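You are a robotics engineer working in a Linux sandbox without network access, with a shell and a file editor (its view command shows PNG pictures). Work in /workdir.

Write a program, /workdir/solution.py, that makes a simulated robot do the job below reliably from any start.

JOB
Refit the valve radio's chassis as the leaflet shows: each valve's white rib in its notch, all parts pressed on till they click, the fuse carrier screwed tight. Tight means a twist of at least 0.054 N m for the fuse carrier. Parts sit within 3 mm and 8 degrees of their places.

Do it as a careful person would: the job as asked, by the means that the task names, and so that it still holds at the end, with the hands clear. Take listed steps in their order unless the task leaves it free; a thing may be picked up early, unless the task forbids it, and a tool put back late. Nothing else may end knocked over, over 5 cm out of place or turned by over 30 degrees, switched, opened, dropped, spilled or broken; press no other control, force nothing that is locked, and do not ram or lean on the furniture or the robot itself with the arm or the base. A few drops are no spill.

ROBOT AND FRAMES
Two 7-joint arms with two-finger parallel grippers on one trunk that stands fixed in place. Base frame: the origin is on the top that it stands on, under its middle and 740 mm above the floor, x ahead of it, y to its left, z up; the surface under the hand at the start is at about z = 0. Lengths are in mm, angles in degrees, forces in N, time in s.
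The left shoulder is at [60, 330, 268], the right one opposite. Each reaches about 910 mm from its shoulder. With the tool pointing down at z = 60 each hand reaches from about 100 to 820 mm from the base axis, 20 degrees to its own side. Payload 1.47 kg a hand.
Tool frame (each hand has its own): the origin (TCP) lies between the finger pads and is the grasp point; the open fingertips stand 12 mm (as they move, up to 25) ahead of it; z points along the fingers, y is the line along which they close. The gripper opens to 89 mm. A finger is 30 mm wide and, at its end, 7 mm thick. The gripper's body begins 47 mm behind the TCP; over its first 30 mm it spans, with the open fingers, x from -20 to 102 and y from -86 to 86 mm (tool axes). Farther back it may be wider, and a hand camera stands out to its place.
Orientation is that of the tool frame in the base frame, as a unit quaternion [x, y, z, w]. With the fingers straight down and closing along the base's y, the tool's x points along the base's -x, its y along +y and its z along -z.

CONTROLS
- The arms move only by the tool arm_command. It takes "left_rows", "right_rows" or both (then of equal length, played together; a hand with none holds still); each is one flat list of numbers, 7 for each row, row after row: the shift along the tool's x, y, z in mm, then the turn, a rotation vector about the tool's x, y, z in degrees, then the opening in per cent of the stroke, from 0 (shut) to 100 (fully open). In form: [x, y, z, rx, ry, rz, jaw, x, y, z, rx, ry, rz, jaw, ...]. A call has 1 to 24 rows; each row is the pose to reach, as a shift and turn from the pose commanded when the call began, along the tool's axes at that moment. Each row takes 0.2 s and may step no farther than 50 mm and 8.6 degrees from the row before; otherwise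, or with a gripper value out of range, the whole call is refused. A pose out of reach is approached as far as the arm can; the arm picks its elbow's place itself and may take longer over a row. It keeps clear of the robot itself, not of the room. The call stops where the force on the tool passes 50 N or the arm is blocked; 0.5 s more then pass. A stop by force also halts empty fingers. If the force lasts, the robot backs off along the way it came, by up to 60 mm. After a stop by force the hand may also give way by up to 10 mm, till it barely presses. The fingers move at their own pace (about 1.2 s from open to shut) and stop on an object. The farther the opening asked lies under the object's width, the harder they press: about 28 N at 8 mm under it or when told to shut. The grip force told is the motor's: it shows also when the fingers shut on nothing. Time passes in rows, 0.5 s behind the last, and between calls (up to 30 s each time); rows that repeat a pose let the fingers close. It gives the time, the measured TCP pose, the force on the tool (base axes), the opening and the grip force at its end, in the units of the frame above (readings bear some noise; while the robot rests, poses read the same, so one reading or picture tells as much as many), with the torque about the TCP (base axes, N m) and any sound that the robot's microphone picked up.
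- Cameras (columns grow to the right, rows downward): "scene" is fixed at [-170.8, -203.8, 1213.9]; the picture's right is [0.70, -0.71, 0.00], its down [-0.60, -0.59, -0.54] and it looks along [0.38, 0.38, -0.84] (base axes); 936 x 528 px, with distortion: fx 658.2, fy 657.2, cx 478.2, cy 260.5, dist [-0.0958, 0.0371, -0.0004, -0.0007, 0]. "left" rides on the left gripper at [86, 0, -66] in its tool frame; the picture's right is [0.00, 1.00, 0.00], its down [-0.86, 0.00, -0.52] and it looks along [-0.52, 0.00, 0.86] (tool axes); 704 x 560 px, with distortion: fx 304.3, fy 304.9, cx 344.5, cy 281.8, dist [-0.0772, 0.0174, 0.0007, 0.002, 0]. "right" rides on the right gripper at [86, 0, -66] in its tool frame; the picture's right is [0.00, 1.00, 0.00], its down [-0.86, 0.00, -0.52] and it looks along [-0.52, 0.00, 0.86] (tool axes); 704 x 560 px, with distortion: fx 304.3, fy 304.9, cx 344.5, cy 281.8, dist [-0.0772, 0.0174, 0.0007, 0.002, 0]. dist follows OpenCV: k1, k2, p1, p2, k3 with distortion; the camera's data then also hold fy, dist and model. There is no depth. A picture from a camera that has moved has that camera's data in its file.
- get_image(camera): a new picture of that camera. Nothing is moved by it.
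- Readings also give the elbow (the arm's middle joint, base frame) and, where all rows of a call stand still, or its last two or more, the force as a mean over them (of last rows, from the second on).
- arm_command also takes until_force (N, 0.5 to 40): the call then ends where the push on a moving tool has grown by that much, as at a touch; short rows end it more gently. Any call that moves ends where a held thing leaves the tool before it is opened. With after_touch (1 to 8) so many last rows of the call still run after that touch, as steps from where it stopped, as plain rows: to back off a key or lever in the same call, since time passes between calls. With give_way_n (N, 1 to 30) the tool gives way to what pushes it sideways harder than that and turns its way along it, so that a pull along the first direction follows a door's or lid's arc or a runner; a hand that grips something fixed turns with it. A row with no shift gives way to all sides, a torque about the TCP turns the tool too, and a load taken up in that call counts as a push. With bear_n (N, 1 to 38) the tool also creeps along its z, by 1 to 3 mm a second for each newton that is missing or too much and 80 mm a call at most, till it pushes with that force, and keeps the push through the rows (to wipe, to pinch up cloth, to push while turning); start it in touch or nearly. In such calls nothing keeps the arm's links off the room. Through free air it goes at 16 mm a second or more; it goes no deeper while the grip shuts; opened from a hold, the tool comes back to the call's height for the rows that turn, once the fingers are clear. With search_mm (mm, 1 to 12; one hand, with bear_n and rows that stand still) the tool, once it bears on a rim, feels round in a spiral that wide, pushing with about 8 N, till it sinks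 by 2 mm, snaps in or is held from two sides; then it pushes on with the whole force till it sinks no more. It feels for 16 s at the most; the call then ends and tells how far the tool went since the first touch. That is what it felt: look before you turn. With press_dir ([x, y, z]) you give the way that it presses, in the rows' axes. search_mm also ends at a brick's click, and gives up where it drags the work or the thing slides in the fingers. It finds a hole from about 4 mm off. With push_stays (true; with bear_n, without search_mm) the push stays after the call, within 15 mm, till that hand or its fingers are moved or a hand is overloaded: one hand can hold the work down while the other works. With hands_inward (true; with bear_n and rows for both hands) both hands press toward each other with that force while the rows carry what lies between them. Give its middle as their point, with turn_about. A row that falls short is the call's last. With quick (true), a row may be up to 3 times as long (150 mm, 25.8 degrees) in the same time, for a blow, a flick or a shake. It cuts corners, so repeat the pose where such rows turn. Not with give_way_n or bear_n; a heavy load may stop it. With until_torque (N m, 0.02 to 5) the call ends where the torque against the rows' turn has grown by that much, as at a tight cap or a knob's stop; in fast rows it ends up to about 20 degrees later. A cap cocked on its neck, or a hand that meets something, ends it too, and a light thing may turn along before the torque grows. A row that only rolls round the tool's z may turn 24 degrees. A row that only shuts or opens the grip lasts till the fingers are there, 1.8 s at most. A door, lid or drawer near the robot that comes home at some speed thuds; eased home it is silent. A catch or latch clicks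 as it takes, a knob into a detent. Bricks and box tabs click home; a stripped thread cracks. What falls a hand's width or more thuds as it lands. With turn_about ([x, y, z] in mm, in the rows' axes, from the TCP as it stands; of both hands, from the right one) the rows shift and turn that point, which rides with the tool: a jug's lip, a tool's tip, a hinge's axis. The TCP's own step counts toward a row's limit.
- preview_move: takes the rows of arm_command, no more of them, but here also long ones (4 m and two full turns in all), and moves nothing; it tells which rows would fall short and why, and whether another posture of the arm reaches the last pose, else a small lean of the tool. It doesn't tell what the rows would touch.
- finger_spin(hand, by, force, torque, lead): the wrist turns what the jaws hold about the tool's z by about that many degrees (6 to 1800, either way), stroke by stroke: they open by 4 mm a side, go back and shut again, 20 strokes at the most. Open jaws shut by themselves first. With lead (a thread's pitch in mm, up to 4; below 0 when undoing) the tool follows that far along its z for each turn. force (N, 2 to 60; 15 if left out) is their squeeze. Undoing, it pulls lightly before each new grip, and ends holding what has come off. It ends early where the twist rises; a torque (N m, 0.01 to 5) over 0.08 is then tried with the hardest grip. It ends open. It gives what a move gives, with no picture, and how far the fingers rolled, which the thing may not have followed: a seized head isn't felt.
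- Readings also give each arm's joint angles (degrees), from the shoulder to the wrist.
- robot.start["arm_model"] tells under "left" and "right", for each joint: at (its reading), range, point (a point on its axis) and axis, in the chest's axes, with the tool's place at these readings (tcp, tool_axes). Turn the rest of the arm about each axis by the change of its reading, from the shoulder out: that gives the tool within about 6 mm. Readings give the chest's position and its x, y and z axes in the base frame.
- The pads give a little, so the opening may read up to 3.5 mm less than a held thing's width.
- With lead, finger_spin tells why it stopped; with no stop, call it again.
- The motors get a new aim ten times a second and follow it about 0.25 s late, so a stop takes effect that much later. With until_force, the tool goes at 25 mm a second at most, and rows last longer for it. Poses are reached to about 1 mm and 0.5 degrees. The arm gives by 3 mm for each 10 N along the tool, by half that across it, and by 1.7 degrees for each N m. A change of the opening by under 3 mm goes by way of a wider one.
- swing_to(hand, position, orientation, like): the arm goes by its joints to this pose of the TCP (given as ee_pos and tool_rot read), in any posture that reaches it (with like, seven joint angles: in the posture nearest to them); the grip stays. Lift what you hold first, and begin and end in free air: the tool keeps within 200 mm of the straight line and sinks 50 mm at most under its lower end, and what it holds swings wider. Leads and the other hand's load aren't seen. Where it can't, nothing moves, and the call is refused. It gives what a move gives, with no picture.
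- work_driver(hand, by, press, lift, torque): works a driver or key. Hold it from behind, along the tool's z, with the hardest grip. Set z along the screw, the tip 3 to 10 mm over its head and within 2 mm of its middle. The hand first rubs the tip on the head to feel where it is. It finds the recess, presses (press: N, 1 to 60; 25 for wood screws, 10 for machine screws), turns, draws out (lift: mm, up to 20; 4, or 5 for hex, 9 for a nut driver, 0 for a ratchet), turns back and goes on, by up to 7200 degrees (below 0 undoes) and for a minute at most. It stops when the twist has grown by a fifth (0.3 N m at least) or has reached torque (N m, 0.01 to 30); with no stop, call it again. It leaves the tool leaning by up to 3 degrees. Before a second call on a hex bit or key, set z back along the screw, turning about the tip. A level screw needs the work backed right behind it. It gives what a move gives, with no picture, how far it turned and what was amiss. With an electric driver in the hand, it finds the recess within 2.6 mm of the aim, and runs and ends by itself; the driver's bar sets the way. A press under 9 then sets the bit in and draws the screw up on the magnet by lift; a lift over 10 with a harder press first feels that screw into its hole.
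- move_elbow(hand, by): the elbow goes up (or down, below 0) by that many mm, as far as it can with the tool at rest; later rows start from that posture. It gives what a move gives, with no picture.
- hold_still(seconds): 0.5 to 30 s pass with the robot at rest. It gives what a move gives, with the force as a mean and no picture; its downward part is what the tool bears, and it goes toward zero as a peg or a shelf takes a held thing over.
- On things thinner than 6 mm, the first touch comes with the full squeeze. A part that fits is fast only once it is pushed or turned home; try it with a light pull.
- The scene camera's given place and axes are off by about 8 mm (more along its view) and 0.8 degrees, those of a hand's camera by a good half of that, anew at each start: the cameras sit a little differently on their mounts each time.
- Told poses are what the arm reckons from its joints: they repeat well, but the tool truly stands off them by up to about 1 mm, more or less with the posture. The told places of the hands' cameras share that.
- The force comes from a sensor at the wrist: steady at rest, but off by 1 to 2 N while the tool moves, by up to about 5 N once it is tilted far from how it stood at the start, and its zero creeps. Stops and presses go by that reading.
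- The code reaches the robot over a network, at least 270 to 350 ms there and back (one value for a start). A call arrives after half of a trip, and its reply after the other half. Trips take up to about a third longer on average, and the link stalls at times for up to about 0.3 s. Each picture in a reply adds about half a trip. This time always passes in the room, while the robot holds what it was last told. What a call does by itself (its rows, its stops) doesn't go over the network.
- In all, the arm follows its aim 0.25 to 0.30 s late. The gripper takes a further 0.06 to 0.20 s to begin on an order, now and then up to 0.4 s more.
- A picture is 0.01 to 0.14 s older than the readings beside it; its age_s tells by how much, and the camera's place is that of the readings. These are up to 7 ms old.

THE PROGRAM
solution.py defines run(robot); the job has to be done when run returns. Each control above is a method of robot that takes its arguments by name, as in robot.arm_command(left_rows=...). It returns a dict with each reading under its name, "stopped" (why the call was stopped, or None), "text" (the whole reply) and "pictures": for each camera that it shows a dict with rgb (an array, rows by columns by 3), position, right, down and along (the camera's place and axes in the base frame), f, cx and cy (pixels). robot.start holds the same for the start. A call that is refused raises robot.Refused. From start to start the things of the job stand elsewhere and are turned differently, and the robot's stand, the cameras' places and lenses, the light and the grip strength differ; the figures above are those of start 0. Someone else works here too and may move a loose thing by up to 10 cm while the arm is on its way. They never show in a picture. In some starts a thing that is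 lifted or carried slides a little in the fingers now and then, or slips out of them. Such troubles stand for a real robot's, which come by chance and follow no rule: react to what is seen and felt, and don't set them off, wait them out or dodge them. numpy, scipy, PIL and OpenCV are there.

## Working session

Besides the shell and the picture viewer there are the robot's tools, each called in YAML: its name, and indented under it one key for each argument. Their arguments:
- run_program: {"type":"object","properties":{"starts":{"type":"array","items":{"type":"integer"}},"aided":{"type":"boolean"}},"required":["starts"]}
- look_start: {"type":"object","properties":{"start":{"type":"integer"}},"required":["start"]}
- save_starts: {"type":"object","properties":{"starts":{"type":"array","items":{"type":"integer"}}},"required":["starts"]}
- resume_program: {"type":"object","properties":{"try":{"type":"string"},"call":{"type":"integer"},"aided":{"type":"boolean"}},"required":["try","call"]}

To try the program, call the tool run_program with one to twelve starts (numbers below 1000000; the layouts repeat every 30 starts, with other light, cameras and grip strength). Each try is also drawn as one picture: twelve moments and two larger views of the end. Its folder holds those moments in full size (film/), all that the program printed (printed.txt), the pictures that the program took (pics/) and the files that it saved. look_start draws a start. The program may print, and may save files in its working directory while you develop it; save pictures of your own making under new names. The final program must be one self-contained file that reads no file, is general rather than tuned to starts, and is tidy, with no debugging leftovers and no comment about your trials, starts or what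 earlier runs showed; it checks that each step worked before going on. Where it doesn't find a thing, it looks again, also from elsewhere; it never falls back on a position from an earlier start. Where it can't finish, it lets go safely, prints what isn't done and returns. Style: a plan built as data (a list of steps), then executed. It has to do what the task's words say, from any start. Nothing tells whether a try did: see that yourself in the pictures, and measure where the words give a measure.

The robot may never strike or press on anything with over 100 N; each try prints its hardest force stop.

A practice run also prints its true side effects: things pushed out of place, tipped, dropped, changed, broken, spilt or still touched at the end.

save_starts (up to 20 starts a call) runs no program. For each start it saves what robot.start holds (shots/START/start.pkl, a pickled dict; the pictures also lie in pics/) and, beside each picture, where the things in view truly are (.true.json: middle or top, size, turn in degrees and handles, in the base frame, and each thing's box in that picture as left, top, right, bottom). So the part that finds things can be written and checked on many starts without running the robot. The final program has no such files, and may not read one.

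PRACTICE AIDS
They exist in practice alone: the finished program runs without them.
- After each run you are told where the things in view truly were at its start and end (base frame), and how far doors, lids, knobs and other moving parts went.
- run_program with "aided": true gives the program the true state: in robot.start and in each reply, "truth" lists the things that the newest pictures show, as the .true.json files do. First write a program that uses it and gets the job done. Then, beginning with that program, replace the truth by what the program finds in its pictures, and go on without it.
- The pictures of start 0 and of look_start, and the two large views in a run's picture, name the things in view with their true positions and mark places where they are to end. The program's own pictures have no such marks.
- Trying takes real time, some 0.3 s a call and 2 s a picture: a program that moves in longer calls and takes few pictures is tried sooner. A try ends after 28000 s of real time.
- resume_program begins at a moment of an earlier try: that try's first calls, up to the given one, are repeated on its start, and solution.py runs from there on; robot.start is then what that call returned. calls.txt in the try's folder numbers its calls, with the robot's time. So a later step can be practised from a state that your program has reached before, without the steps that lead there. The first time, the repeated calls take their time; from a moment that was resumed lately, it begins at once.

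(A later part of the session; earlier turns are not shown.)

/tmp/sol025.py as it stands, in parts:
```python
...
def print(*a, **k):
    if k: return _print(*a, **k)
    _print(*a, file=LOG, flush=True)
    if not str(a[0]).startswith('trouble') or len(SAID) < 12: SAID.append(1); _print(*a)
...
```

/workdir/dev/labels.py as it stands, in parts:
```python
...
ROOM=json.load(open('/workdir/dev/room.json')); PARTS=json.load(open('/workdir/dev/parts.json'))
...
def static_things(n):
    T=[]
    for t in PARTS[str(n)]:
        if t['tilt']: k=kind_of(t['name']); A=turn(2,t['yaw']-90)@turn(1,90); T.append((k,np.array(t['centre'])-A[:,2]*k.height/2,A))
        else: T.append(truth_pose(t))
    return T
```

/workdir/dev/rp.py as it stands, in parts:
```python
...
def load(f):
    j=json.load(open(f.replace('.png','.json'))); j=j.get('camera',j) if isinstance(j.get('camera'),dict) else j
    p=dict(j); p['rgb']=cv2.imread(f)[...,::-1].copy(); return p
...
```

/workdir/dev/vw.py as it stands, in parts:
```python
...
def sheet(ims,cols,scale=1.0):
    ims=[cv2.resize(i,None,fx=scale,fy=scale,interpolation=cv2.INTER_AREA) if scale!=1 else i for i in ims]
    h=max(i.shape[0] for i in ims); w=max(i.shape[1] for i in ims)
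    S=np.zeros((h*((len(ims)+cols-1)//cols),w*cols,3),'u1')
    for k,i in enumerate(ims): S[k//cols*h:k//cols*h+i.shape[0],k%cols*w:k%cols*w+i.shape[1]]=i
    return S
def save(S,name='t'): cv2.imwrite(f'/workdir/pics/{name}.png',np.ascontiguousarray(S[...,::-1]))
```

run_program:
  starts: [352,331,334,335,337,339,341,344,345,348,353,355]

```text
start 352: the program ran to its end; ended at 1266 s after 563 calls; force stops 0; side effects: none; picture: runs/033_start352/film.png
truly, at the start (base frame, mm): radio chassis middle [340.0, -50.0, 48.0], turned -90.0 degrees; red valve middle [170.0, 382.0, 38.0], turned -55.0 degrees; screening can middle [94.0, -229.0, 32.0], turned -4.0 degrees; gold valve middle [480.0, 32.0, 38.0], turned -63.0 degrees; screening can middle [166.0, -154.0, 32.0], turned -37.0 degrees; blue valve middle [383.0, 190.0, 38.0], turned -71.0 degrees; screening can middle [225.0, -435.0, 32.0], turned -20.0 degrees; square filter can middle [472.0, -376.0, 26.0], turned 138.0 degrees; square filter can middle [177.0, -269.0, 26.0], turned 1.0 degrees; black valve middle [157.0, 87.0, 48.0], turned 110.0 degrees; silver valve middle [325.0, 213.0, 46.0], turned 159.0 degrees; orange capacitor middle [444.0, -287.0, 29.0], turned -155.0 degrees; orange capacitor middle [315.0, -290.0, 29.0], turned 158.0 degrees; fuse carrier middle [495.0, 263.0, 14.0], turned -13.0 degrees; white voltage link middle [262.0, -262.0, 12.0], turned -38.0 degrees; green wave coil middle [182.0, -72.0, 18.0], turned 54.0 degrees
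truly, at the end (base frame, mm): radio chassis middle [339.0, -50.0, 48.0], turned -90.0 degrees; red valve middle [351.0, 85.0, 83.0], turned -92.0 degrees; screening can middle [351.0, 85.0, 77.0], turned 26.0 degrees; gold valve middle [351.0, -35.0, 83.0], turned -90.0 degrees; screening can middle [351.0, -35.0, 77.0], turned 8.0 degrees; blue valve middle [351.0, -155.0, 83.0], turned -86.0 degrees; screening can middle [351.0, -155.0, 77.0], turned 40.0 degrees; square filter can middle [351.0, -95.0, 71.0], turned -180.0 degrees; square filter can middle [351.0, 25.0, 71.0], turned 90.0 degrees; black valve middle [414.0, 85.0, 93.0], turned -83.0 degrees; silver valve middle [414.0, 22.0, 91.0], turned -88.0 degrees; orange capacitor middle [414.0, -96.0, 75.0], turned -95.0 degrees; orange capacitor middle [415.0, -38.0, 75.0], turned -156.0 degrees; fuse carrier middle [415.0, -196.0, 97.0], turned -12.0 degrees; white voltage link middle [415.0, -159.0, 95.0], turned 91.0 degrees; green wave coil middle [277.0, 98.0, 63.0], turned 84.0 degrees
20 of 20 parts are fitted

start 331: the program ran to its end; ended at 1136 s after 519 calls; force stops 0; side effects: none; picture: runs/033_start331/film.png
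truly, at the start (base frame, mm): radio chassis middle [340.0, 100.0, 48.0], turned -90.0 degrees; red valve middle [170.0, 408.0, 14.0], turned 129.0 degrees; screening can middle [513.0, -166.0, 32.0], turned -6.0 degrees; gold valve middle [280.0, 411.0, 38.0], turned 11.0 degrees; screening can middle [109.0, -210.0, 32.0], turned 75.0 degrees; screening can middle [215.0, -183.0, 32.0], turned 54.0 degrees; square filter can middle [192.0, 118.0, 26.0], turned 143.0 degrees; square filter can middle [315.0, -257.0, 26.0], turned -102.0 degrees; black valve middle [503.0, 350.0, 48.0], turned -85.0 degrees; silver valve middle [243.0, 311.0, 46.0], turned 94.0 degrees; orange capacitor middle [100.0, -9.0, 29.0], turned 77.0 degrees; orange capacitor middle [305.0, -173.0, 29.0], turned -139.0 degrees; fuse carrier middle [481.0, 153.0, 14.0], turned -62.0 degrees; white voltage link middle [380.0, -303.0, 12.0], turned 8.0 degrees; green wave coil middle [328.0, 412.0, 18.0], turned -178.0 degrees; yellow wave coil middle [174.0, 235.0, 18.0], turned -139.0 degrees
truly, at the end (base frame, mm): radio chassis middle [338.0, 100.0, 48.0], turned -90.0 degrees; red valve middle [350.0, 235.0, 83.0], turned -89.0 degrees; screening can middle [350.0, 235.0, 77.0], turned -16.0 degrees; gold valve middle [350.0, 115.0, 83.0], turned -89.0 degrees; screening can middle [350.0, 115.0, 77.0], turned -107.0 degrees; blue valve middle [350.0, -5.0, 83.0], turned -90.0 degrees; screening can middle [351.0, -5.0, 77.0], turned 86.0 degrees; square filter can middle [350.0, 175.0, 71.0], turned -180.0 degrees; square filter can middle [351.0, 55.0, 71.0], turned -90.0 degrees; black valve middle [413.0, 236.0, 93.0], turned -92.0 degrees; silver valve middle [413.0, 173.0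, 91.0], turned -94.0 degrees; orange capacitor middle [414.0, 56.0, 75.0], turned 48.0 degrees; orange capacitor middle [412.0, 112.0, 75.0], turned -78.0 degrees; fuse carrier middle [415.0, -45.0, 97.0], turned -44.0 degrees; white voltage link middle [415.0, -8.0, 95.0], turned -90.0 degrees; green wave coil middle [276.0, 248.0, 63.0], turned 168.0 degrees
trouble: the brown knob is not seen where it was
20 of 20 parts are fitted

start 334: the program ran to its end; ended at 1206 s after 566 calls; force stops 0; side effects: none; picture: runs/033_start334/film.png
truly, at the start (base frame, mm): radio chassis middle [305.0, 175.0, 48.0], turned -88.0 degrees; red valve middle [408.0, 410.0, 38.0], turned -59.0 degrees; screening can middle [435.0, -90.0, 32.0], turned -171.0 degrees; gold valve middle [63.0, 197.0, 38.0], turned -61.0 degrees; screening can middle [206.0, -55.0, 32.0], turned -51.0 degrees; screening can middle [99.0, 44.0, 32.0], turned 122.0 degrees; square filter can middle [130.0, 125.0, 26.0], turned -23.0 degrees; square filter can middle [49.0, -181.0, 26.0], turned 55.0 degrees; black valve middle [326.0, 458.0, 48.0], turned 179.0 degrees; orange capacitor middle [544.0, -123.0, 29.0], turned -60.0 degrees; orange capacitor middle [267.0, -90.0, 29.0], turned 118.0 degrees; fuse carrier middle [212.0, 512.0, 14.0], turned -95.0 degrees; white voltage link middle [348.0, -113.0, 12.0], turned 34.0 degrees; green wave coil middle [163.0, 486.0, 18.0], turned 174.0 degrees; yellow wave coil middle [272.0, 487.0, 18.0], turned 51.0 degrees; purple wave coil middle [433.0, 475.0, 18.0], turned -179.0 degrees
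truly, at the end (base frame, mm): radio chassis middle [305.0, 175.0, 48.0], turned -88.0 degrees; red valve middle [312.0, 311.0, 83.0], turned -87.0 degrees; screening can middle [312.0, 311.0, 77.0], turned 176.0 degrees; gold valve middle [316.0, 191.0, 83.0], turned -88.0 degrees; screening can middle [316.0, 191.0, 77.0], turned 12.0 degrees; blue valve middle [320.0, 71.0, 83.0], turned -87.0 degrees; screening can middle [320.0, 71.0, 77.0], turned 128.0 degrees; square filter can middle [314.0, 251.0, 71.0], turned 2.0 degrees; square filter can middle [318.0, 131.0, 71.0], turned 2.0 degrees; black valve middle [375.0, 313.0, 93.0], turned -88.0 degrees; silver valve middle [377.0, 250.0, 91.0], turned -88.0 degrees; orange capacitor middle [381.0, 133.0, 75.0], turned -119.0 degrees; orange capacitor middle [379.0, 190.0, 75.0], turned 134.0 degrees; fuse carrier middle [385.0, 32.0, 97.0], turned -134.0 degrees; white voltage link middle [384.0, 69.0, 95.0], turned 92.0 degrees; green wave coil middle [238.0, 321.0, 63.0], turned 117.0 degrees
trouble: the brown knob is not seen where it was
20 of 20 parts are fitted

start 335: the program ran to its end; ended at 1115 s after 504 calls; force stops 0; side effects: none; picture: runs/033_start335/film.png
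truly, at the start (base frame, mm): radio chassis middle [264.0, 145.0, 48.0], turned -91.0 degrees; red valve middle [96.0, 238.0, 38.0], turned 134.0 degrees; screening can middle [72.0, 173.0, 32.0], turned 80.0 degrees; gold valve middle [233.0, 533.0, 38.0], turned -64.0 degrees; screening can middle [403.0, -79.0, 32.0], turned -111.0 degrees; blue valve middle [478.0, 415.0, 38.0], turned -149.0 degrees; screening can middle [416.0, -257.0, 32.0], turned 173.0 degrees; square filter can middle [370.0, -164.0, 26.0], turned -87.0 degrees; square filter can middle [240.0, -189.0, 26.0], turned 95.0 degrees; black valve middle [309.0, 422.0, 48.0], turned -78.0 degrees; silver valve middle [490.0, 487.0, 46.0], turned 97.0 degrees; orange capacitor middle [347.0, -93.0, 29.0], turned 79.0 degrees; orange capacitor middle [299.0, -256.0, 29.0], turned 10.0 degrees; fuse carrier middle [214.0, 459.0, 14.0], turned 8.0 degrees; white voltage link middle [322.0, -205.0, 12.0], turned 138.0 degrees; green wave coil middle [422.0, 184.0, 18.0], turned -179.0 degrees
truly, at the end (base frame, mm): radio chassis middle [263.0, 145.0, 48.0], turned -91.0 degrees; red valve middle [277.0, 280.0, 83.0], turned -94.0 degrees; screening can middle [278.0, 280.0, 77.0], turned 170.0 degrees; gold valve middle [275.0, 160.0, 83.0], turned -91.0 degrees; screening can middle [276.0, 160.0, 77.0], turned -141.0 degrees; blue valve middle [273.0, 40.0, 83.0], turned -88.0 degrees; screening can middle [274.0, 40.0, 77.0], turned -98.0 degrees; square filter can middle [275.0, 100.0, 71.0], turned -91.0 degrees; square filter can middle [277.0, 220.0, 71.0], turned 89.0 degrees; black valve middle [341.0, 279.0, 93.0], turned -90.0 degrees; silver valve middle [340.0, 216.0, 91.0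], turned -92.0 degrees; orange capacitor middle [339.0, 156.0, 75.0], turned 83.0 degrees; orange capacitor middle [339.0, 99.0, 75.0], turned -20.0 degrees; fuse carrier middle [337.0, -2.0, 97.0], turned -35.0 degrees; white voltage link middle [338.0, 35.0, 95.0], turned 89.0 degrees; green wave coil middle [204.0, 294.0, 63.0], turned -15.0 degrees
trouble: the brown knob is not seen where it was
trouble: the fingers closed to 27.0 mm, not on the white voltage link
trouble: the red valve is not seen where it was
trouble: the red valve is not seen where it was
20 of 20 parts are fitted

start 337: the program ran to its end; ended at 1286 s after 582 calls; force stops 0; side effects: none; picture: runs/033_start337/film.png
truly, at the start (base frame, mm): radio chassis middle [290.0, 100.0, 48.0], turned -90.0 degrees; red valve middle [389.0, 390.0, 38.0], turned 15.0 degrees; screening can middle [48.0, -159.0, 32.0], turned -23.0 degrees; gold valve middle [327.0, 401.0, 38.0], turned -38.0 degrees; screening can middle [321.0, -136.0, 32.0], turned -179.0 degrees; blue valve middle [-14.0, 448.0, 38.0], turned -76.0 degrees; screening can middle [522.0, -172.0, 32.0], turned -21.0 degrees; square filter can middle [136.0, 43.0, 26.0], turned 25.0 degrees; square filter can middle [118.0, -89.0, 26.0], turned 133.0 degrees; black valve middle [218.0, 344.0, 48.0], turned -165.0 degrees; silver valve middle [239.0, 460.0, 46.0], turned -79.0 degrees; orange capacitor middle [415.0, -132.0, 29.0], turned 27.0 degrees; orange capacitor middle [399.0, -219.0, 29.0], turned -147.0 degrees; white voltage link middle [198.0, -147.0, 12.0], turned -78.0 degrees; green wave coil middle [294.0, 558.0, 18.0], turned -57.0 degrees; yellow wave coil middle [218.0, 537.0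, 18.0], turned 32.0 degrees
truly, at the end (base frame, mm): radio chassis middle [289.0, 100.0, 48.0], turned -90.0 degrees; red valve middle [301.0, 235.0, 83.0], turned -87.0 degrees; screening can middle [301.0, 235.0, 77.0], turned -173.0 degrees; gold valve middle [301.0, 115.0, 83.0], turned -90.0 degrees; screening can middle [301.0, 115.0, 77.0], turned -164.0 degrees; blue valve middle [301.0, -5.0, 83.0], turned -90.0 degrees; screening can middle [301.0, -5.0, 77.0], turned -96.0 degrees; square filter can middle [301.0, 55.0, 71.0], turned 90.0 degrees; square filter can middle [301.0, 175.0, 71.0], turned 90.0 degrees; black valve middle [364.0, 235.0, 93.0], turned -89.0 degrees; silver valve middle [364.0, 172.0, 91.0], turned -90.0 degrees; orange capacitor middle [364.0, 111.0, 75.0], turned 72.0 degrees; orange capacitor middle [364.0, 54.0, 75.0], turned 154.0 degrees; fuse carrier middle [365.0, -46.0, 97.0], turned -24.0 degrees; white voltage link middle [365.0, -9.0, 95.0], turned -90.0 degrees; green wave coil middle [227.0, 248.0, 63.0], turned -94.0 degrees
trouble: the brown knob is not seen where it was
trouble: things round the white voltage link are not as they were
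trouble: things round the white voltage link are not as they were
trouble: things round the square filter can are not as they were
trouble: the square filter can has slipped out of the fingers
trouble: the right arm's swing was stopped: stopped (right hand): the held thing left the tool; the commanded pose is now the measured one
20 of 20 parts are fitted

start 339: the program ran to its end; ended at 1062 s after 456 calls; force stops 0; side effects: none; picture: runs/033_start339/film.png
truly, at the start (base frame, mm): radio chassis middle [266.0, 69.0, 48.0], turned 6.0 degrees; red valve middle [384.0, 263.0, 38.0], turned 110.0 degrees; screening can middle [570.0, -196.0, 32.0], turned 115.0 degrees; gold valve middle [271.0, 250.0, 38.0], turned -64.0 degrees; screening can middle [178.0, -156.0, 32.0], turned -11.0 degrees; blue valve middle [340.0, 514.0, 38.0], turned 5.0 degrees; screening can middle [367.0, -314.0, 32.0], turned -163.0 degrees; square filter can middle [348.0, -102.0, 26.0], turned -169.0 degrees; square filter can middle [388.0, -240.0, 26.0], turned -102.0 degrees; black valve middle [331.0, 432.0, 48.0], turned -92.0 degrees; silver valve middle [249.0, 394.0, 46.0], turned 85.0 degrees; orange capacitor middle [519.0, -260.0, 29.0], turned 48.0 degrees; orange capacitor middle [246.0, -209.0, 29.0], turned -22.0 degrees; fuse carrier middle [363.0, 380.0, 14.0], turned 126.0 degrees; white voltage link middle [299.0, -88.0, 12.0], turned -101.0 degrees; green wave coil middle [237.0, 462.0, 18.0], turned 180.0 degrees
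truly, at the end (base frame, mm): radio chassis middle [265.0, 69.0, 48.0], turned 6.0 degrees; red valve middle [130.0, 66.0, 83.0], turned 7.0 degrees; screening can middle [130.0, 66.0, 77.0], turned 151.0 degrees; gold valve middle [249.0, 79.0, 83.0], turned 6.0 degrees; screening can middle [249.0, 79.0, 77.0], turned -141.0 degrees; blue valve middle [369.0, 92.0, 83.0], turned 6.0 degrees; screening can middle [368.0, 92.0, 77.0], turned -142.0 degrees; square filter can middle [309.0, 86.0, 71.0], turned -174.0 degrees; square filter can middle [190.0, 73.0, 71.0], turned -84.0 degrees; black valve middle [123.0, 129.0, 93.0], turned 6.0 degrees; silver valve middle [186.0, 136.0, 91.0], turned 6.0 degrees; orange capacitor middle [302.0, 147.0, 75.0], turned 158.0 degrees; orange capacitor middle [246.0, 141.0, 74.0], turned 58.0 degrees; fuse carrier middle [402.0, 160.0, 97.0], turned 89.0 degrees; white voltage link middle [366.0, 156.0, 95.0], turned 6.0 degrees; green wave coil middle [125.0, -9.0, 63.0], turned 81.0 degrees
20 of 20 parts are fitted

start 341: the program ran to its end; ended at 1131 s after 484 calls; force stops 0; side effects: none; picture: runs/033_start341/film.png
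truly, at the start (base frame, mm): radio chassis middle [291.0, 45.0, 48.0], turned 1.0 degrees; red valve middle [243.0, 398.0, 38.0], turned -175.0 degrees; screening can middle [133.0, -129.0, 32.0], turned -68.0 degrees; gold valve middle [412.0, 299.0, 38.0], turned 35.0 degrees; screening can middle [431.0, -342.0, 32.0], turned -141.0 degrees; blue valve middle [452.0, 381.0, 38.0], turned -80.0 degrees; screening can middle [394.0, -239.0, 32.0], turned -89.0 degrees; square filter can middle [220.0, -138.0, 26.0], turned -44.0 degrees; square filter can middle [566.0, -355.0, 26.0], turned 153.0 degrees; black valve middle [337.0, 373.0, 48.0], turned 94.0 degrees; silver valve middle [588.0, 332.0, 46.0], turned -118.0 degrees; orange capacitor middle [413.0, -101.0, 29.0], turned 33.0 degrees; orange capacitor middle [16.0, -180.0, 29.0], turned 173.0 degrees; fuse carrier middle [285.0, 209.0, 14.0], turned -72.0 degrees; white voltage link middle [361.0, -173.0, 12.0], turned -88.0 degrees; green wave coil middle [220.0, 328.0, 18.0], turned -29.0 degrees
truly, at the end (base frame, mm): radio chassis middle [290.0, 49.0, 48.0], turned 1.0 degrees; red valve middle [155.0, 57.0, 83.0], turned 3.0 degrees; screening can middle [155.0, 57.0, 77.0], turned -82.0 degrees; gold valve middle [274.0, 60.0, 83.0], turned 0.0 degrees; screening can middle [274.0, 60.0, 77.0], turned -124.0 degrees; blue valve middle [394.0, 63.0, 83.0], turned 1.0 degrees; screening can middle [394.0, 63.0, 77.0], turned -13.0 degrees; square filter can middle [215.0, 59.0, 71.0], turned 1.0 degrees; square filter can middle [334.0, 62.0, 71.0], turned -179.0 degrees; black valve middle [153.0, 120.0, 93.0], turned 2.0 degrees; silver valve middle [216.0, 122.0, 91.0], turned 2.0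 degrees; orange capacitor middle [277.0, 123.0, 75.0], turned -12.0 degrees; orange capacitor middle [332.0, 125.0, 75.0], turned -141.0 degrees; fuse carrier middle [434.0, 128.0, 97.0], turned -23.0 degrees; white voltage link middle [397.0, 127.0, 95.0], turned 2.0 degrees; green wave coil middle [143.0, -17.0, 63.0], turned -88.0 degrees
20 of 20 parts are fitted

start 344: the program ran to its end; ended at 1291 s after 586 calls; force stops 0; side effects: none; picture: runs/033_start344/film.png
truly, at the start (base frame, mm): radio chassis middle [368.0, 459.0, 48.0], turned 91.0 degrees; red valve middle [317.0, 888.0, 38.0], turned -145.0 degrees; screening can middle [339.0, 122.0, 32.0], turned 12.0 degrees; gold valve middle [419.0, 734.0, 38.0], turned -122.0 degrees; screening can middle [95.0, 175.0, 32.0], turned -12.0 degrees; blue valve middle [376.0, 669.0, 38.0], turned -2.0 degrees; screening can middle [159.0, 34.0, 32.0], turned -12.0 degrees; square filter can middle [214.0, 358.0, 26.0], turned 179.0 degrees; square filter can middle [237.0, 79.0, 26.0], turned 9.0 degrees; black valve middle [144.0, 540.0, 48.0], turned -121.0 degrees; silver valve middle [51.0, 538.0, 46.0], turned -27.0 degrees; orange capacitor middle [480.0, 95.0, 29.0], turned 145.0 degrees; orange capacitor middle [185.0, 227.0, 29.0], turned 147.0 degrees; fuse carrier middle [145.0, 611.0, 14.0], turned -88.0 degrees; white voltage link middle [351.0, 57.0, 12.0], turned 25.0 degrees; green wave coil middle [175.0, 913.0, 18.0], turned 56.0 degrees
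truly, at the end (base frame, mm): radio chassis middle [367.0, 459.0, 48.0], turned 91.0 degrees; red valve middle [359.0, 323.0, 83.0], turned 91.0 degrees; screening can middle [359.0, 323.0, 77.0], turned 28.0 degrees; gold valve middle [356.0, 443.0, 83.0], turned 91.0 degrees; screening can middle [356.0, 443.0, 77.0], turned 79.0 degrees; blue valve middle [353.0, 563.0, 83.0], turned 92.0 degrees; screening can middle [353.0, 563.0, 77.0], turned -164.0 degrees; square filter can middle [357.0, 383.0, 71.0], turned -179.0 degrees; square filter can middle [354.0, 503.0, 71.0], turned 91.0 degrees; black valve middle [296.0, 322.0, 93.0], turned 91.0 degrees; silver valve middle [294.0, 385.0, 91.0], turned 91.0 degrees; orange capacitor middle [293.0, 446.0, 75.0], turned -170.0 degrees; orange capacitor middle [292.0, 502.0, 75.0], turned -136.0 degrees; fuse carrier middle [288.0, 603.0, 97.0], turned -98.0 degrees; white voltage link middle [289.0, 566.0, 95.0], turned 91.0 degrees; green wave coil middle [433.0, 312.0, 63.0], turned -78.0 degrees
trouble: things round the white voltage link are not as they were
trouble: the silver valve does not get down to its place
trouble: the silver valve does not get down to its place
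trouble: the silver valve does not get down to its place
trouble: the silver valve does not get down to its place
trouble: the silver valve does not get down to its place
trouble: the silver valve does not get down to its place
trouble: the left arm's swing was stopped: stopped (left hand): the held thing left the tool; the commanded pose is now the measured one
trouble: the silver valve has slipped out of the fingers
20 of 20 parts are fitted

start 345: the program ran to its end; ended at 1040 s after 474 calls; force stops 0; side effects: none; picture: runs/033_start345/film.png
truly, at the start (base frame, mm): radio chassis middle [358.0, 19.0, 48.0], turned 89.0 degrees; red valve middle [119.0, 6.0, 38.0], turned 27.0 degrees; screening can middle [143.0, -76.0, 32.0], turned 166.0 degrees; gold valve middle [334.0, 294.0, 38.0], turned -69.0 degrees; screening can middle [604.0, -206.0, 32.0], turned -172.0 degrees; blue valve middle [225.0, 323.0, 38.0], turned -123.0 degrees; screening can middle [323.0, -273.0, 32.0], turned 57.0 degrees; square filter can middle [519.0, -183.0, 26.0], turned 55.0 degrees; square filter can middle [139.0, -233.0, 26.0], turned 14.0 degrees; black valve middle [285.0, 442.0, 48.0], turned -91.0 degrees; silver valve middle [388.0, 374.0, 46.0], turned -150.0 degrees; orange capacitor middle [555.0, -342.0, 29.0], turned 56.0 degrees; orange capacitor middle [435.0, -208.0, 29.0], turned -95.0 degrees; fuse carrier middle [334.0, 362.0, 14.0], turned -119.0 degrees; white voltage link middle [384.0, -248.0, 12.0], turned 135.0 degrees; green wave coil middle [197.0, -11.0, 18.0], turned 145.0 degrees
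truly, at the end (base frame, mm): radio chassis middle [357.0, 19.0, 48.0], turned 89.0 degrees; red valve middle [344.0, -116.0, 83.0], turned 90.0 degrees; screening can middle [344.0, -116.0, 77.0], turned 165.0 degrees; gold valve middle [345.0, 4.0, 83.0], turned 89.0 degrees; screening can middle [345.0, 4.0, 77.0], turned -97.0 degrees; screening can middle [347.0, 124.0, 77.0], turned 57.0 degrees; square filter can middle [344.0, -56.0, 71.0], turned 90.0 degrees; square filter can middle [346.0, 64.0, 71.0], turned 89.0 degrees; black valve middle [281.0, -115.0, 93.0], turned 89.0 degrees; silver valve middle [281.0, -52.0, 91.0], turned 90.0 degrees; orange capacitor middle [283.0, 65.0, 75.0], turned 130.0 degrees; orange capacitor middle [282.0, 9.0, 74.0], turned -35.0 degrees; green wave coil middle [418.0, -130.0, 63.0], turned 160.0 degrees; yellow wave coil middle [418.0, -85.0, 63.0], turned -68.0 degrees; purple wave coil middle [419.0, -40.0, 63.0], turned 90.0 degrees; brown knob middle [437.0, 23.0, 58.0], turned 79.0 degrees
trouble: things round the white voltage link are not as they were
20 of 20 parts are fitted

start 348: the program ran to its end; ended at 276 s after 114 calls; force stops 0; side effects: none; picture: runs/033_start348/film.png
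truly, at the start (base frame, mm): radio chassis middle [280.0, 298.0, 48.0], turned -92.0 degrees; red valve middle [332.0, 524.0, 38.0], turned 7.0 degrees; screening can middle [311.0, 62.0, 32.0], turned -11.0 degrees; gold valve middle [90.0, 512.0, 38.0], turned -114.0 degrees; screening can middle [14.0, 156.0, 32.0], turned 34.0 degrees; blue valve middle [380.0, 776.0, 38.0], turned -2.0 degrees; screening can middle [331.0, -39.0, 32.0], turned -4.0 degrees; square filter can middle [409.0, 52.0, 26.0], turned -137.0 degrees; square filter can middle [559.0, 17.0, 26.0], turned 10.0 degrees; black valve middle [207.0, 594.0, 48.0], turned -42.0 degrees; silver valve middle [479.0, 754.0, 46.0], turned -149.0 degrees; orange capacitor middle [236.0, 60.0, 29.0], turned -156.0 degrees; orange capacitor middle [267.0, -92.0, 29.0], turned 33.0 degrees; fuse carrier middle [296.0, 569.0, 14.0], turned 70.0 degrees; white voltage link middle [215.0, -10.0, 12.0], turned 22.0 degrees; green wave coil middle [415.0, 514.0, 18.0], turned 141.0 degrees
truly, at the end (base frame, mm): radio chassis middle [280.0, 298.0, 48.0], turned -92.0 degrees; red valve middle [332.0, 524.0, 38.0], turned 7.0 degrees; screening can middle [311.0, 62.0, 32.0], turned -11.0 degrees; gold valve middle [90.0, 512.0, 38.0], turned -114.0 degrees; screening can middle [14.0, 156.0, 32.0], turned 34.0 degrees; screening can middle [331.0, -39.0, 32.0], turned -4.0 degrees; square filter can middle [409.0, 52.0, 26.0], turned -137.0 degrees; square filter can middle [559.0, 17.0, 26.0], turned 10.0 degrees; black valve middle [207.0, 594.0, 48.0], turned -42.0 degrees; silver valve middle [479.0, 754.0, 46.0], turned -149.0 degrees; orange capacitor middle [236.0, 60.0, 29.0], turned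 -156.0 degrees; orange capacitor middle [267.0, -92.0, 29.0], turned 33.0 degrees; fuse carrier middle [296.0, 569.0, 14.0], turned 70.0 degrees; white voltage link middle [215.0, -10.0, 12.0], turned 22.0 degrees; green wave coil middle [415.0, 514.0, 18.0], turned 141.0 degrees; yellow wave coil middle [17.0, 528.0, 18.0], turned 16.0 degrees
trouble: the brown knob is not seen where it was
trouble: no hand can get at the brown knob
trouble: no hand can get at the brown knob
trouble: no hand can get at the brown knob
trouble: no hand can get at the brown knob
trouble: no hand can get at the brown knob
trouble: no hand can get at the brown knob
trouble: no hand can get at the brown knob
trouble: no hand can get at the brown knob
trouble: no hand can get at the brown knob
trouble: no hand can get at the brown knob
trouble: no hand can get at the brown knob
trouble: no hand can get at the brown knob
trouble: no hand can get at the brown knob
trouble: no hand can get at the brown knob
not done: the brown knob at (133, -80) on the chassis
not done: the purple coil at (-58, -62) on the chassis
not done: the yellow coil at (-103, -62) on the chassis
not done: the green coil at (-148, -62) on the chassis
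not done: the fuse carrier at (146, 76) on the chassis
not done: the white voltage link at (109, 76) on the chassis
not done: the orange capacitor at (-12, 75) on the chassis
not done: the orange capacitor at (45, 75) on the chassis
not done: the square filter can at (-75, 12) on the chassis
not done: the square filter can at (45, 12) on the chassis
not done: the blue valve at (105, 12) on the chassis
not done: the gold valve at (-15, 12) on the chassis
not done: the red valve at (-135, 12) on the chassis
not done: the silver valve at (-72, 75) on the chassis
not done: the black valve at (-135, 75) on the chassis
not done: the screening can at (-135, 12) on the chassis
not done: the screening can at (-15, 12) on the chassis
not done: the screening can at (105, 12) on the chassis
2 of 20 parts are fitted

start 353: the program ran to its end; ended at 1067 s after 493 calls; force stops 0; side effects: none; picture: runs/033_start353/film.png
truly, at the start (base frame, mm): radio chassis middle [340.0, 250.0, 48.0], turned -90.0 degrees; red valve middle [504.0, 494.0, 38.0], turned 107.0 degrees; screening can middle [87.0, 54.0, 32.0], turned 122.0 degrees; gold valve middle [195.0, 494.0, 38.0], turned 122.0 degrees; screening can middle [503.0, -24.0, 32.0], turned 174.0 degrees; blue valve middle [291.0, 551.0, 38.0], turned -99.0 degrees; screening can middle [407.0, -135.0, 32.0], turned 85.0 degrees; square filter can middle [190.0, 171.0, 26.0], turned -136.0 degrees; square filter can middle [304.0, -3.0, 26.0], turned 104.0 degrees; black valve middle [171.0, 371.0, 48.0], turned 78.0 degrees; silver valve middle [268.0, 496.0, 46.0], turned 2.0 degrees; orange capacitor middle [590.0, -37.0, 29.0], turned 14.0 degrees; orange capacitor middle [182.0,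 -30.0, 29.0], turned -166.0 degrees; white voltage link middle [376.0, 32.0, 12.0], turned 47.0 degrees; green wave coil middle [125.0, 202.0, 18.0], turned -156.0 degrees; yellow wave coil middle [507.0, 577.0, 18.0], turned -74.0 degrees
truly, at the end (base frame, mm): radio chassis middle [338.0, 250.0, 48.0], turned -90.0 degrees; red valve middle [350.0, 385.0, 83.0], turned -91.0 degrees; screening can middle [350.0, 385.0, 77.0], turned -164.0 degrees; gold valve middle [350.0, 265.0, 83.0], turned -89.0 degrees; screening can middle [350.0, 265.0, 77.0], turned -141.0 degrees; blue valve middle [350.0, 145.0, 83.0], turned -87.0 degrees; screening can middle [351.0, 145.0, 77.0], turned 69.0 degrees; square filter can middle [350.0, 325.0, 71.0], turned -90.0 degrees; square filter can middle [350.0, 205.0, 71.0], turned 90.0 degrees; black valve middle [413.0, 385.0, 93.0], turned -89.0 degrees; silver valve middle [413.0, 322.0, 91.0], turned -90.0 degrees; orange capacitor middle [413.0, 261.0, 75.0], turned 106.0 degrees; orange capacitor middle [413.0, 206.0, 74.0], turned -76.0 degrees; fuse carrier middle [415.0, 104.0, 97.0], turned 20.0 degrees; white voltage link middle [415.0, 141.0, 95.0], turned 90.0 degrees; green wave coil middle [276.0, 398.0, 63.0], turned -96.0 degrees
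trouble: things round the square filter can are not as they were
trouble: the hand does not get down to the black valve
20 of 20 parts are fitted

start 355: the program ran to its end; ended at 1241 s after 598 calls; force stops 0; side effects: none; picture: runs/033_start355/film.png
truly, at the start (base frame, mm): radio chassis middle [340.0, 250.0, 48.0], turned -90.0 degrees; red valve middle [339.0, 716.0, 38.0], turned -18.0 degrees; screening can middle [311.0, -22.0, 32.0], turned 12.0 degrees; gold valve middle [124.0, 621.0, 38.0], turned -20.0 degrees; screening can middle [114.0, -44.0, 32.0], turned 83.0 degrees; blue valve middle [460.0, 506.0, 38.0], turned 24.0 degrees; screening can middle [249.0, -128.0, 32.0], turned 89.0 degrees; square filter can middle [556.0, -93.0, 26.0], turned -89.0 degrees; square filter can middle [309.0, 34.0, 26.0], turned 78.0 degrees; black valve middle [341.0, 572.0, 48.0], turned 143.0 degrees; silver valve middle [254.0, 732.0, 46.0], turned -175.0 degrees; orange capacitor middle [409.0, 36.0, 29.0], turned -27.0 degrees; orange capacitor middle [371.0, -85.0, 29.0], turned -174.0 degrees; fuse carrier middle [366.0, 463.0, 14.0], turned 25.0 degrees; white voltage link middle [468.0, -3.0, 12.0], turned -159.0 degrees; green wave coil middle [165.0, 248.0, 18.0], turned 70.0 degrees
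truly, at the end (base frame, mm): radio chassis middle [338.0, 250.0, 48.0], turned -90.0 degrees; red valve middle [350.0, 385.0, 83.0], turned -84.0 degrees; screening can middle [350.0, 385.0, 77.0], turned 87.0 degrees; gold valve middle [350.0, 265.0, 83.0], turned -89.0 degrees; screening can middle [350.0, 265.0, 77.0], turned 98.0 degrees; blue valve middle [350.0, 145.0, 83.0], turned -88.0 degrees; screening can middle [351.0, 145.0, 77.0], turned 104.0 degrees; square filter can middle [350.0, 205.0, 71.0], turned -90.0 degrees; square filter can middle [350.0, 325.0, 71.0], turned 90.0 degrees; black valve middle [413.0, 385.0, 93.0], turned -91.0 degrees; silver valve middle [413.0, 322.0, 91.0], turned -89.0 degrees; orange capacitor middle [413.0, 263.0, 75.0], turned 48.0 degrees; orange capacitor middle [413.0, 206.0, 74.0], turned -108.0 degrees; fuse carrier middle [415.0, 104.0, 97.0], turned -77.0 degrees; white voltage link middle [415.0, 141.0, 95.0], turned -90.0 degrees; green wave coil middle [276.0, 398.0, 63.0], turned 149.0 degrees
trouble: the valve under the can has come loose
20 of 20 parts are fitted
```

View /workdir/runs/033_start348/film.png

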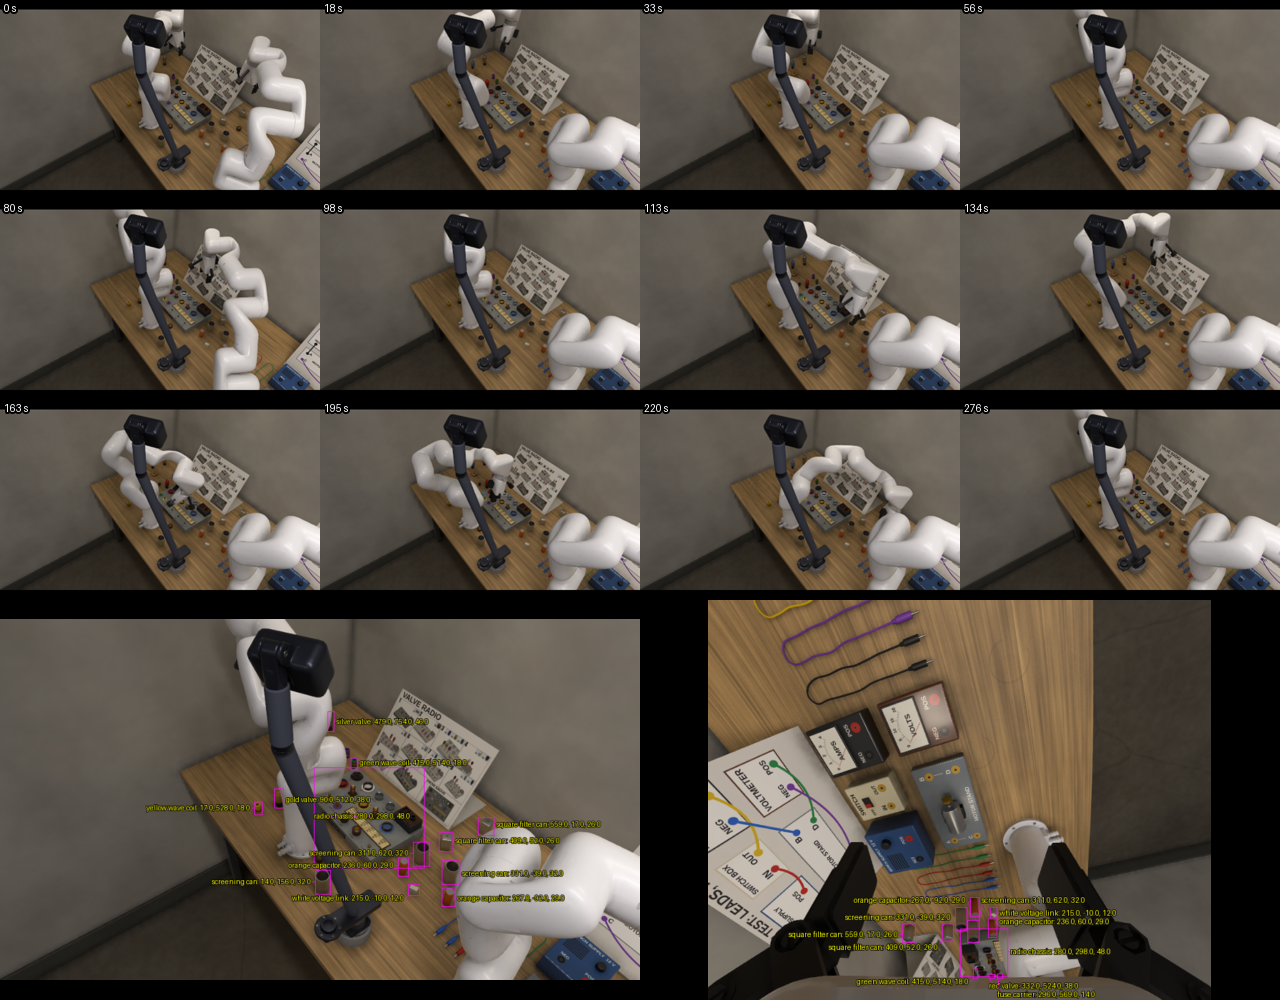

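```bash
cd /workdir; tail -42 runs/033_start348/calls.txt | cut -c1-200; ls runs/033_start348/pics | grep png | tr '\n' ' '; cd dev; OMP_NUM_THREADS=1 python3 rp.py 033_start348 200 knob
```

```text
73 162.5 s swing_to
74 164.0 s swing_to
75 165.6 s swing_to
76 167.9 s arm_command
77 168.2 s get_image
78 171.7 s arm_command
79 172.2 s get_image
80 175.1 s arm_command
81 178.6 s swing_to
82 180.1 s arm_command
83 180.5 s get_image
84 183.8 s arm_command
85 184.2 s get_image
86 186.9 s arm_command
87 188.4 s arm_command
88 190.8 s arm_command
89 192.3 s swing_to
90 194.7 s swing_to
91 195.1 s get_image
92 199.5 s arm_command
93 201.3 s arm_command
94 204.5 s arm_command
95 206.0 s arm_command
96 208.1 s arm_command
97 208.5 s get_image
98 213.7 s swing_to
99 216.1 s arm_command
100 216.5 s get_image
101 220.0 s arm_command
102 220.4 s get_image
103 223.2 s arm_command
104 225.0 s arm_command
105 227.3 s arm_command
106 230.1 s swing_to
107 230.5 s get_image
108 234.8 s arm_command
109 237.4 s arm_command
110 239.2 s arm_command
111 241.2 s arm_command
112 241.5 s get_image
113 275.0 s swing_to
114 276.2 s swing_to
000_left.png 000_right.png 000_scene.png 010_left.png 016_right.png 018_right.png 022_left.png 025_left.png 028_left.png 030_left.png 039_right.png 043_right.png 046_right.png 049_right.png 051_right.png 056_left.png 059_left.png 064_left.png 070_left.png 074_left.png 076_left.png 084_left.png 091_left.png 093_left.png 099_left.png 102_left.png 106_left.png 109_left.png 116_left.png 123_left.png 126_left.png 129_left.png 134_left.png 140_left.png 49 r [311. 198. 253.] brown_knob(458,-41,0)t0.5 brown_knob(131,225,0)t0.5 brown_knob(95,27,0)t0.4
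51 r [ 366. -133.  241.] brown_knob(457,-41,0)t1.3 brown_knob(131,225,0)t0.5 brown_knob(95,27,0)t0.4
56 l [252. 699. 259.] brown_knob(457,-41,0)t1.3 brown_knob(131,225,0)t0.5 brown_knob(95,27,0)t0.4
59 l [484. 570. 294.] brown_knob(457,-41,0)t1.3 brown_knob(131,225,0)t0.5 brown_knob(95,27,0)t0.4
64 l [ 78.  29. 234.] brown_knob(457,-41,0)t1.3 brown_knob(94,208,0)t0.8 brown_knob(61,36,0)t0.7
70 l [ 93. 602. 250.] brown_knob(457,-41,0)t1.3 brown_knob(94,208,0)t0.8 brown_knob(61,36,0)t0.7 brown_knob(141,280,0)t0.4
74 l [222. -78. 283.] brown_knob(457,-41,0)t0.4 brown_knob(94,208,0)t0.0 brown_knob(141,280,0)t0.4 brown_knob(91,-9,0)t0.7
76 l [558. -76. 301.] brown_knob(464,-48,0)t0.8 brown_knob(94,208,0)t0.0 brown_knob(141,280,0)t0.4 brown_knob(91,-9,0)t0.7
84 l [555. 783. 257.] brown_knob(464,-48,0)t0.8 brown_knob(94,208,0)t0.0 brown_knob(141,280,0)t0.4 brown_knob(91,-9,0)t0.7
91 l [ 66. 787. 242.] brown_knob(464,-48,0)t0.8 brown_knob(94,208,0)t0.0 brown_knob(141,280,0)t0.4 brown_knob(91,-9,0)t0.7
93 l [ 73. 520. 222.] brown_knob(464,-48,0)t0.8 brown_knob(94,208,0)t0.0 brown_knob(91,-9,0)t0.7 brown_knob(117,282,0)t0.6 brown_knob(88,124,0)t0.3
99 l [128. 220. 165.] brown_knob(464,-48,0)t0.8 brown_knob(91,-9,0)t0.7 brown_knob(88,124,0)t0.3 brown_knob(129,214,0)t0.9
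102 l [128. 219.  55.] brown_knob(464,-48,0)t0.8 brown_knob(91,-9,0)t0.7 brown_knob(88,124,0)t0.3
106 l [ 98.  26. 163.] brown_knob(464,-48,0)t0.8 brown_knob(112,24,0)t1.2 brown_knob(85,189,0)t0.8
109 l [98. 27. 54.] brown_knob(464,-48,0)t0.8 brown_knob(85,189,0)t0.8
116 l [203. 296. 164.] brown_knob(464,-48,0)t0.8 brown_knob(85,189,0)t0.1 brown_knob(114,254,0)t0.9
123 l [202. 295. 164.] brown_knob(464,-48,0)t0.8 brown_knob(114,254,0)t1.3
126 l [459. -43. 164.] brown_knob(464,-48,0)t1.8 brown_knob(114,254,0)t1.3
129 l [459. -44.  54.] brown_knob(114,254,0)t1.3
134 l [199. 231. 163.] brown_knob(114,254,0)t1.9
140 l [198. 231. 164.] brown_knob(114,254,0)t2.5
[680. 883.] [np.float64(468.0), np.float64(299.0), np.float64(0.0)] [279.41 298.65   0.01 268.21]
square_filter_can(551,2,0)t2.2 green_coil(447,525,0)t0.4 fuse_carrier(342,571,0)t0.6 red_valve(376,533,0)t0.2 black_valve(206,594,0)t1.1 purple_coil(472,618,0)t0.6 blue_valve(430,793,0)t0.8 silver_valve(515,776,0)t0.7 wooden_block(388,721,0)t0.1 brown_knob(114,254,0)t2.5 yellow_coil~(73,470,10)t1.7 black_valve(211,543,0)t0.8 gold_valve~(125,457,14)t0.4 screening_can~(78,193,19)t2.1 orange_capacitor~(323,-85,12)t0.7 orange_capacitor~(296,31,12)t0.6 screening_can~(367,28,19)t0.0 orange_capacitor~(324,21,12)t1.2
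```

```bash
cd /workdir/dev; cat > t84.py <<'E'
from rp import *
for k,f,A in static_things(18): print(k.name,f.round())
print(CAL[18]['state'][12:],ROOM['18'])
ims=[cv2.resize(load(f'/workdir/runs/033_start348/pics/{k}_left.png')['rgb'],(563,448)) for k in ('099','102','116','123','134','140')]
save(sheet(ims,3))
E
OMP_NUM_THREADS=1 python3 t84.py; OMP_NUM_THREADS=1 python3 mock1.py 18; grep -n "ARM_FEET\|^MAST" ../src/*.py | head -5
```

```text
red valve [332. 524.   0.]
screening can [311.  62.   0.]
gold valve [ 90. 512.   0.]
screening can [ 14. 156.   0.]
blue valve [380. 776.   0.]
screening can [331. -39.   0.]
square filter can [409.  52.   0.]
square filter can [559.  17.   0.]
black valve [207. 594.   0.]
silver valve [479. 754.   0.]
orange capacitor [236.  60.   0.]
orange capacitor [267. -92.   0.]
fuse carrier [296. 569.   0.]
white voltage link [215. -10.   0.]
green coil [415. 514.   0.]
yellow coil [ 17. 528.   0.]
brown knob [457. -41.   0.]
brown knob [131. 226.   0.]
brown knob [95. 29.  0.]
purple coil [430. 578.   0.]
wooden block [340. 701.   0.]
[279.82 299.34  -0.08 -91.87] {'leaf': [468.0, 299.34187528603326, 0.0], 'edge': 883.3418752860332, 'back': 680.0}
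18 20 cpu 13 sim 644 swings 66 l15 l30 l15 l15 l15 l15 l l l l l l15 l[-0] l15[-150] l[-0] l[-15] l[-30] l l15 l
../src/e_room.py:4:MAST = [prism((0, 0), (0, 0), 0, 62, 50), prism((-19, 0), (91, 30), 0, 106, bottom=84),
../src/e_room.py:6:ARM_FEET = [each for x, y, _ in SHOULDER.values()
../src/h_bench.py:39:        prisms = MAST + ARM_FEET + self.walls()
../src/h_bench.py:90:        taken = MAST + ARM_FEET + self.built()[:1]
```

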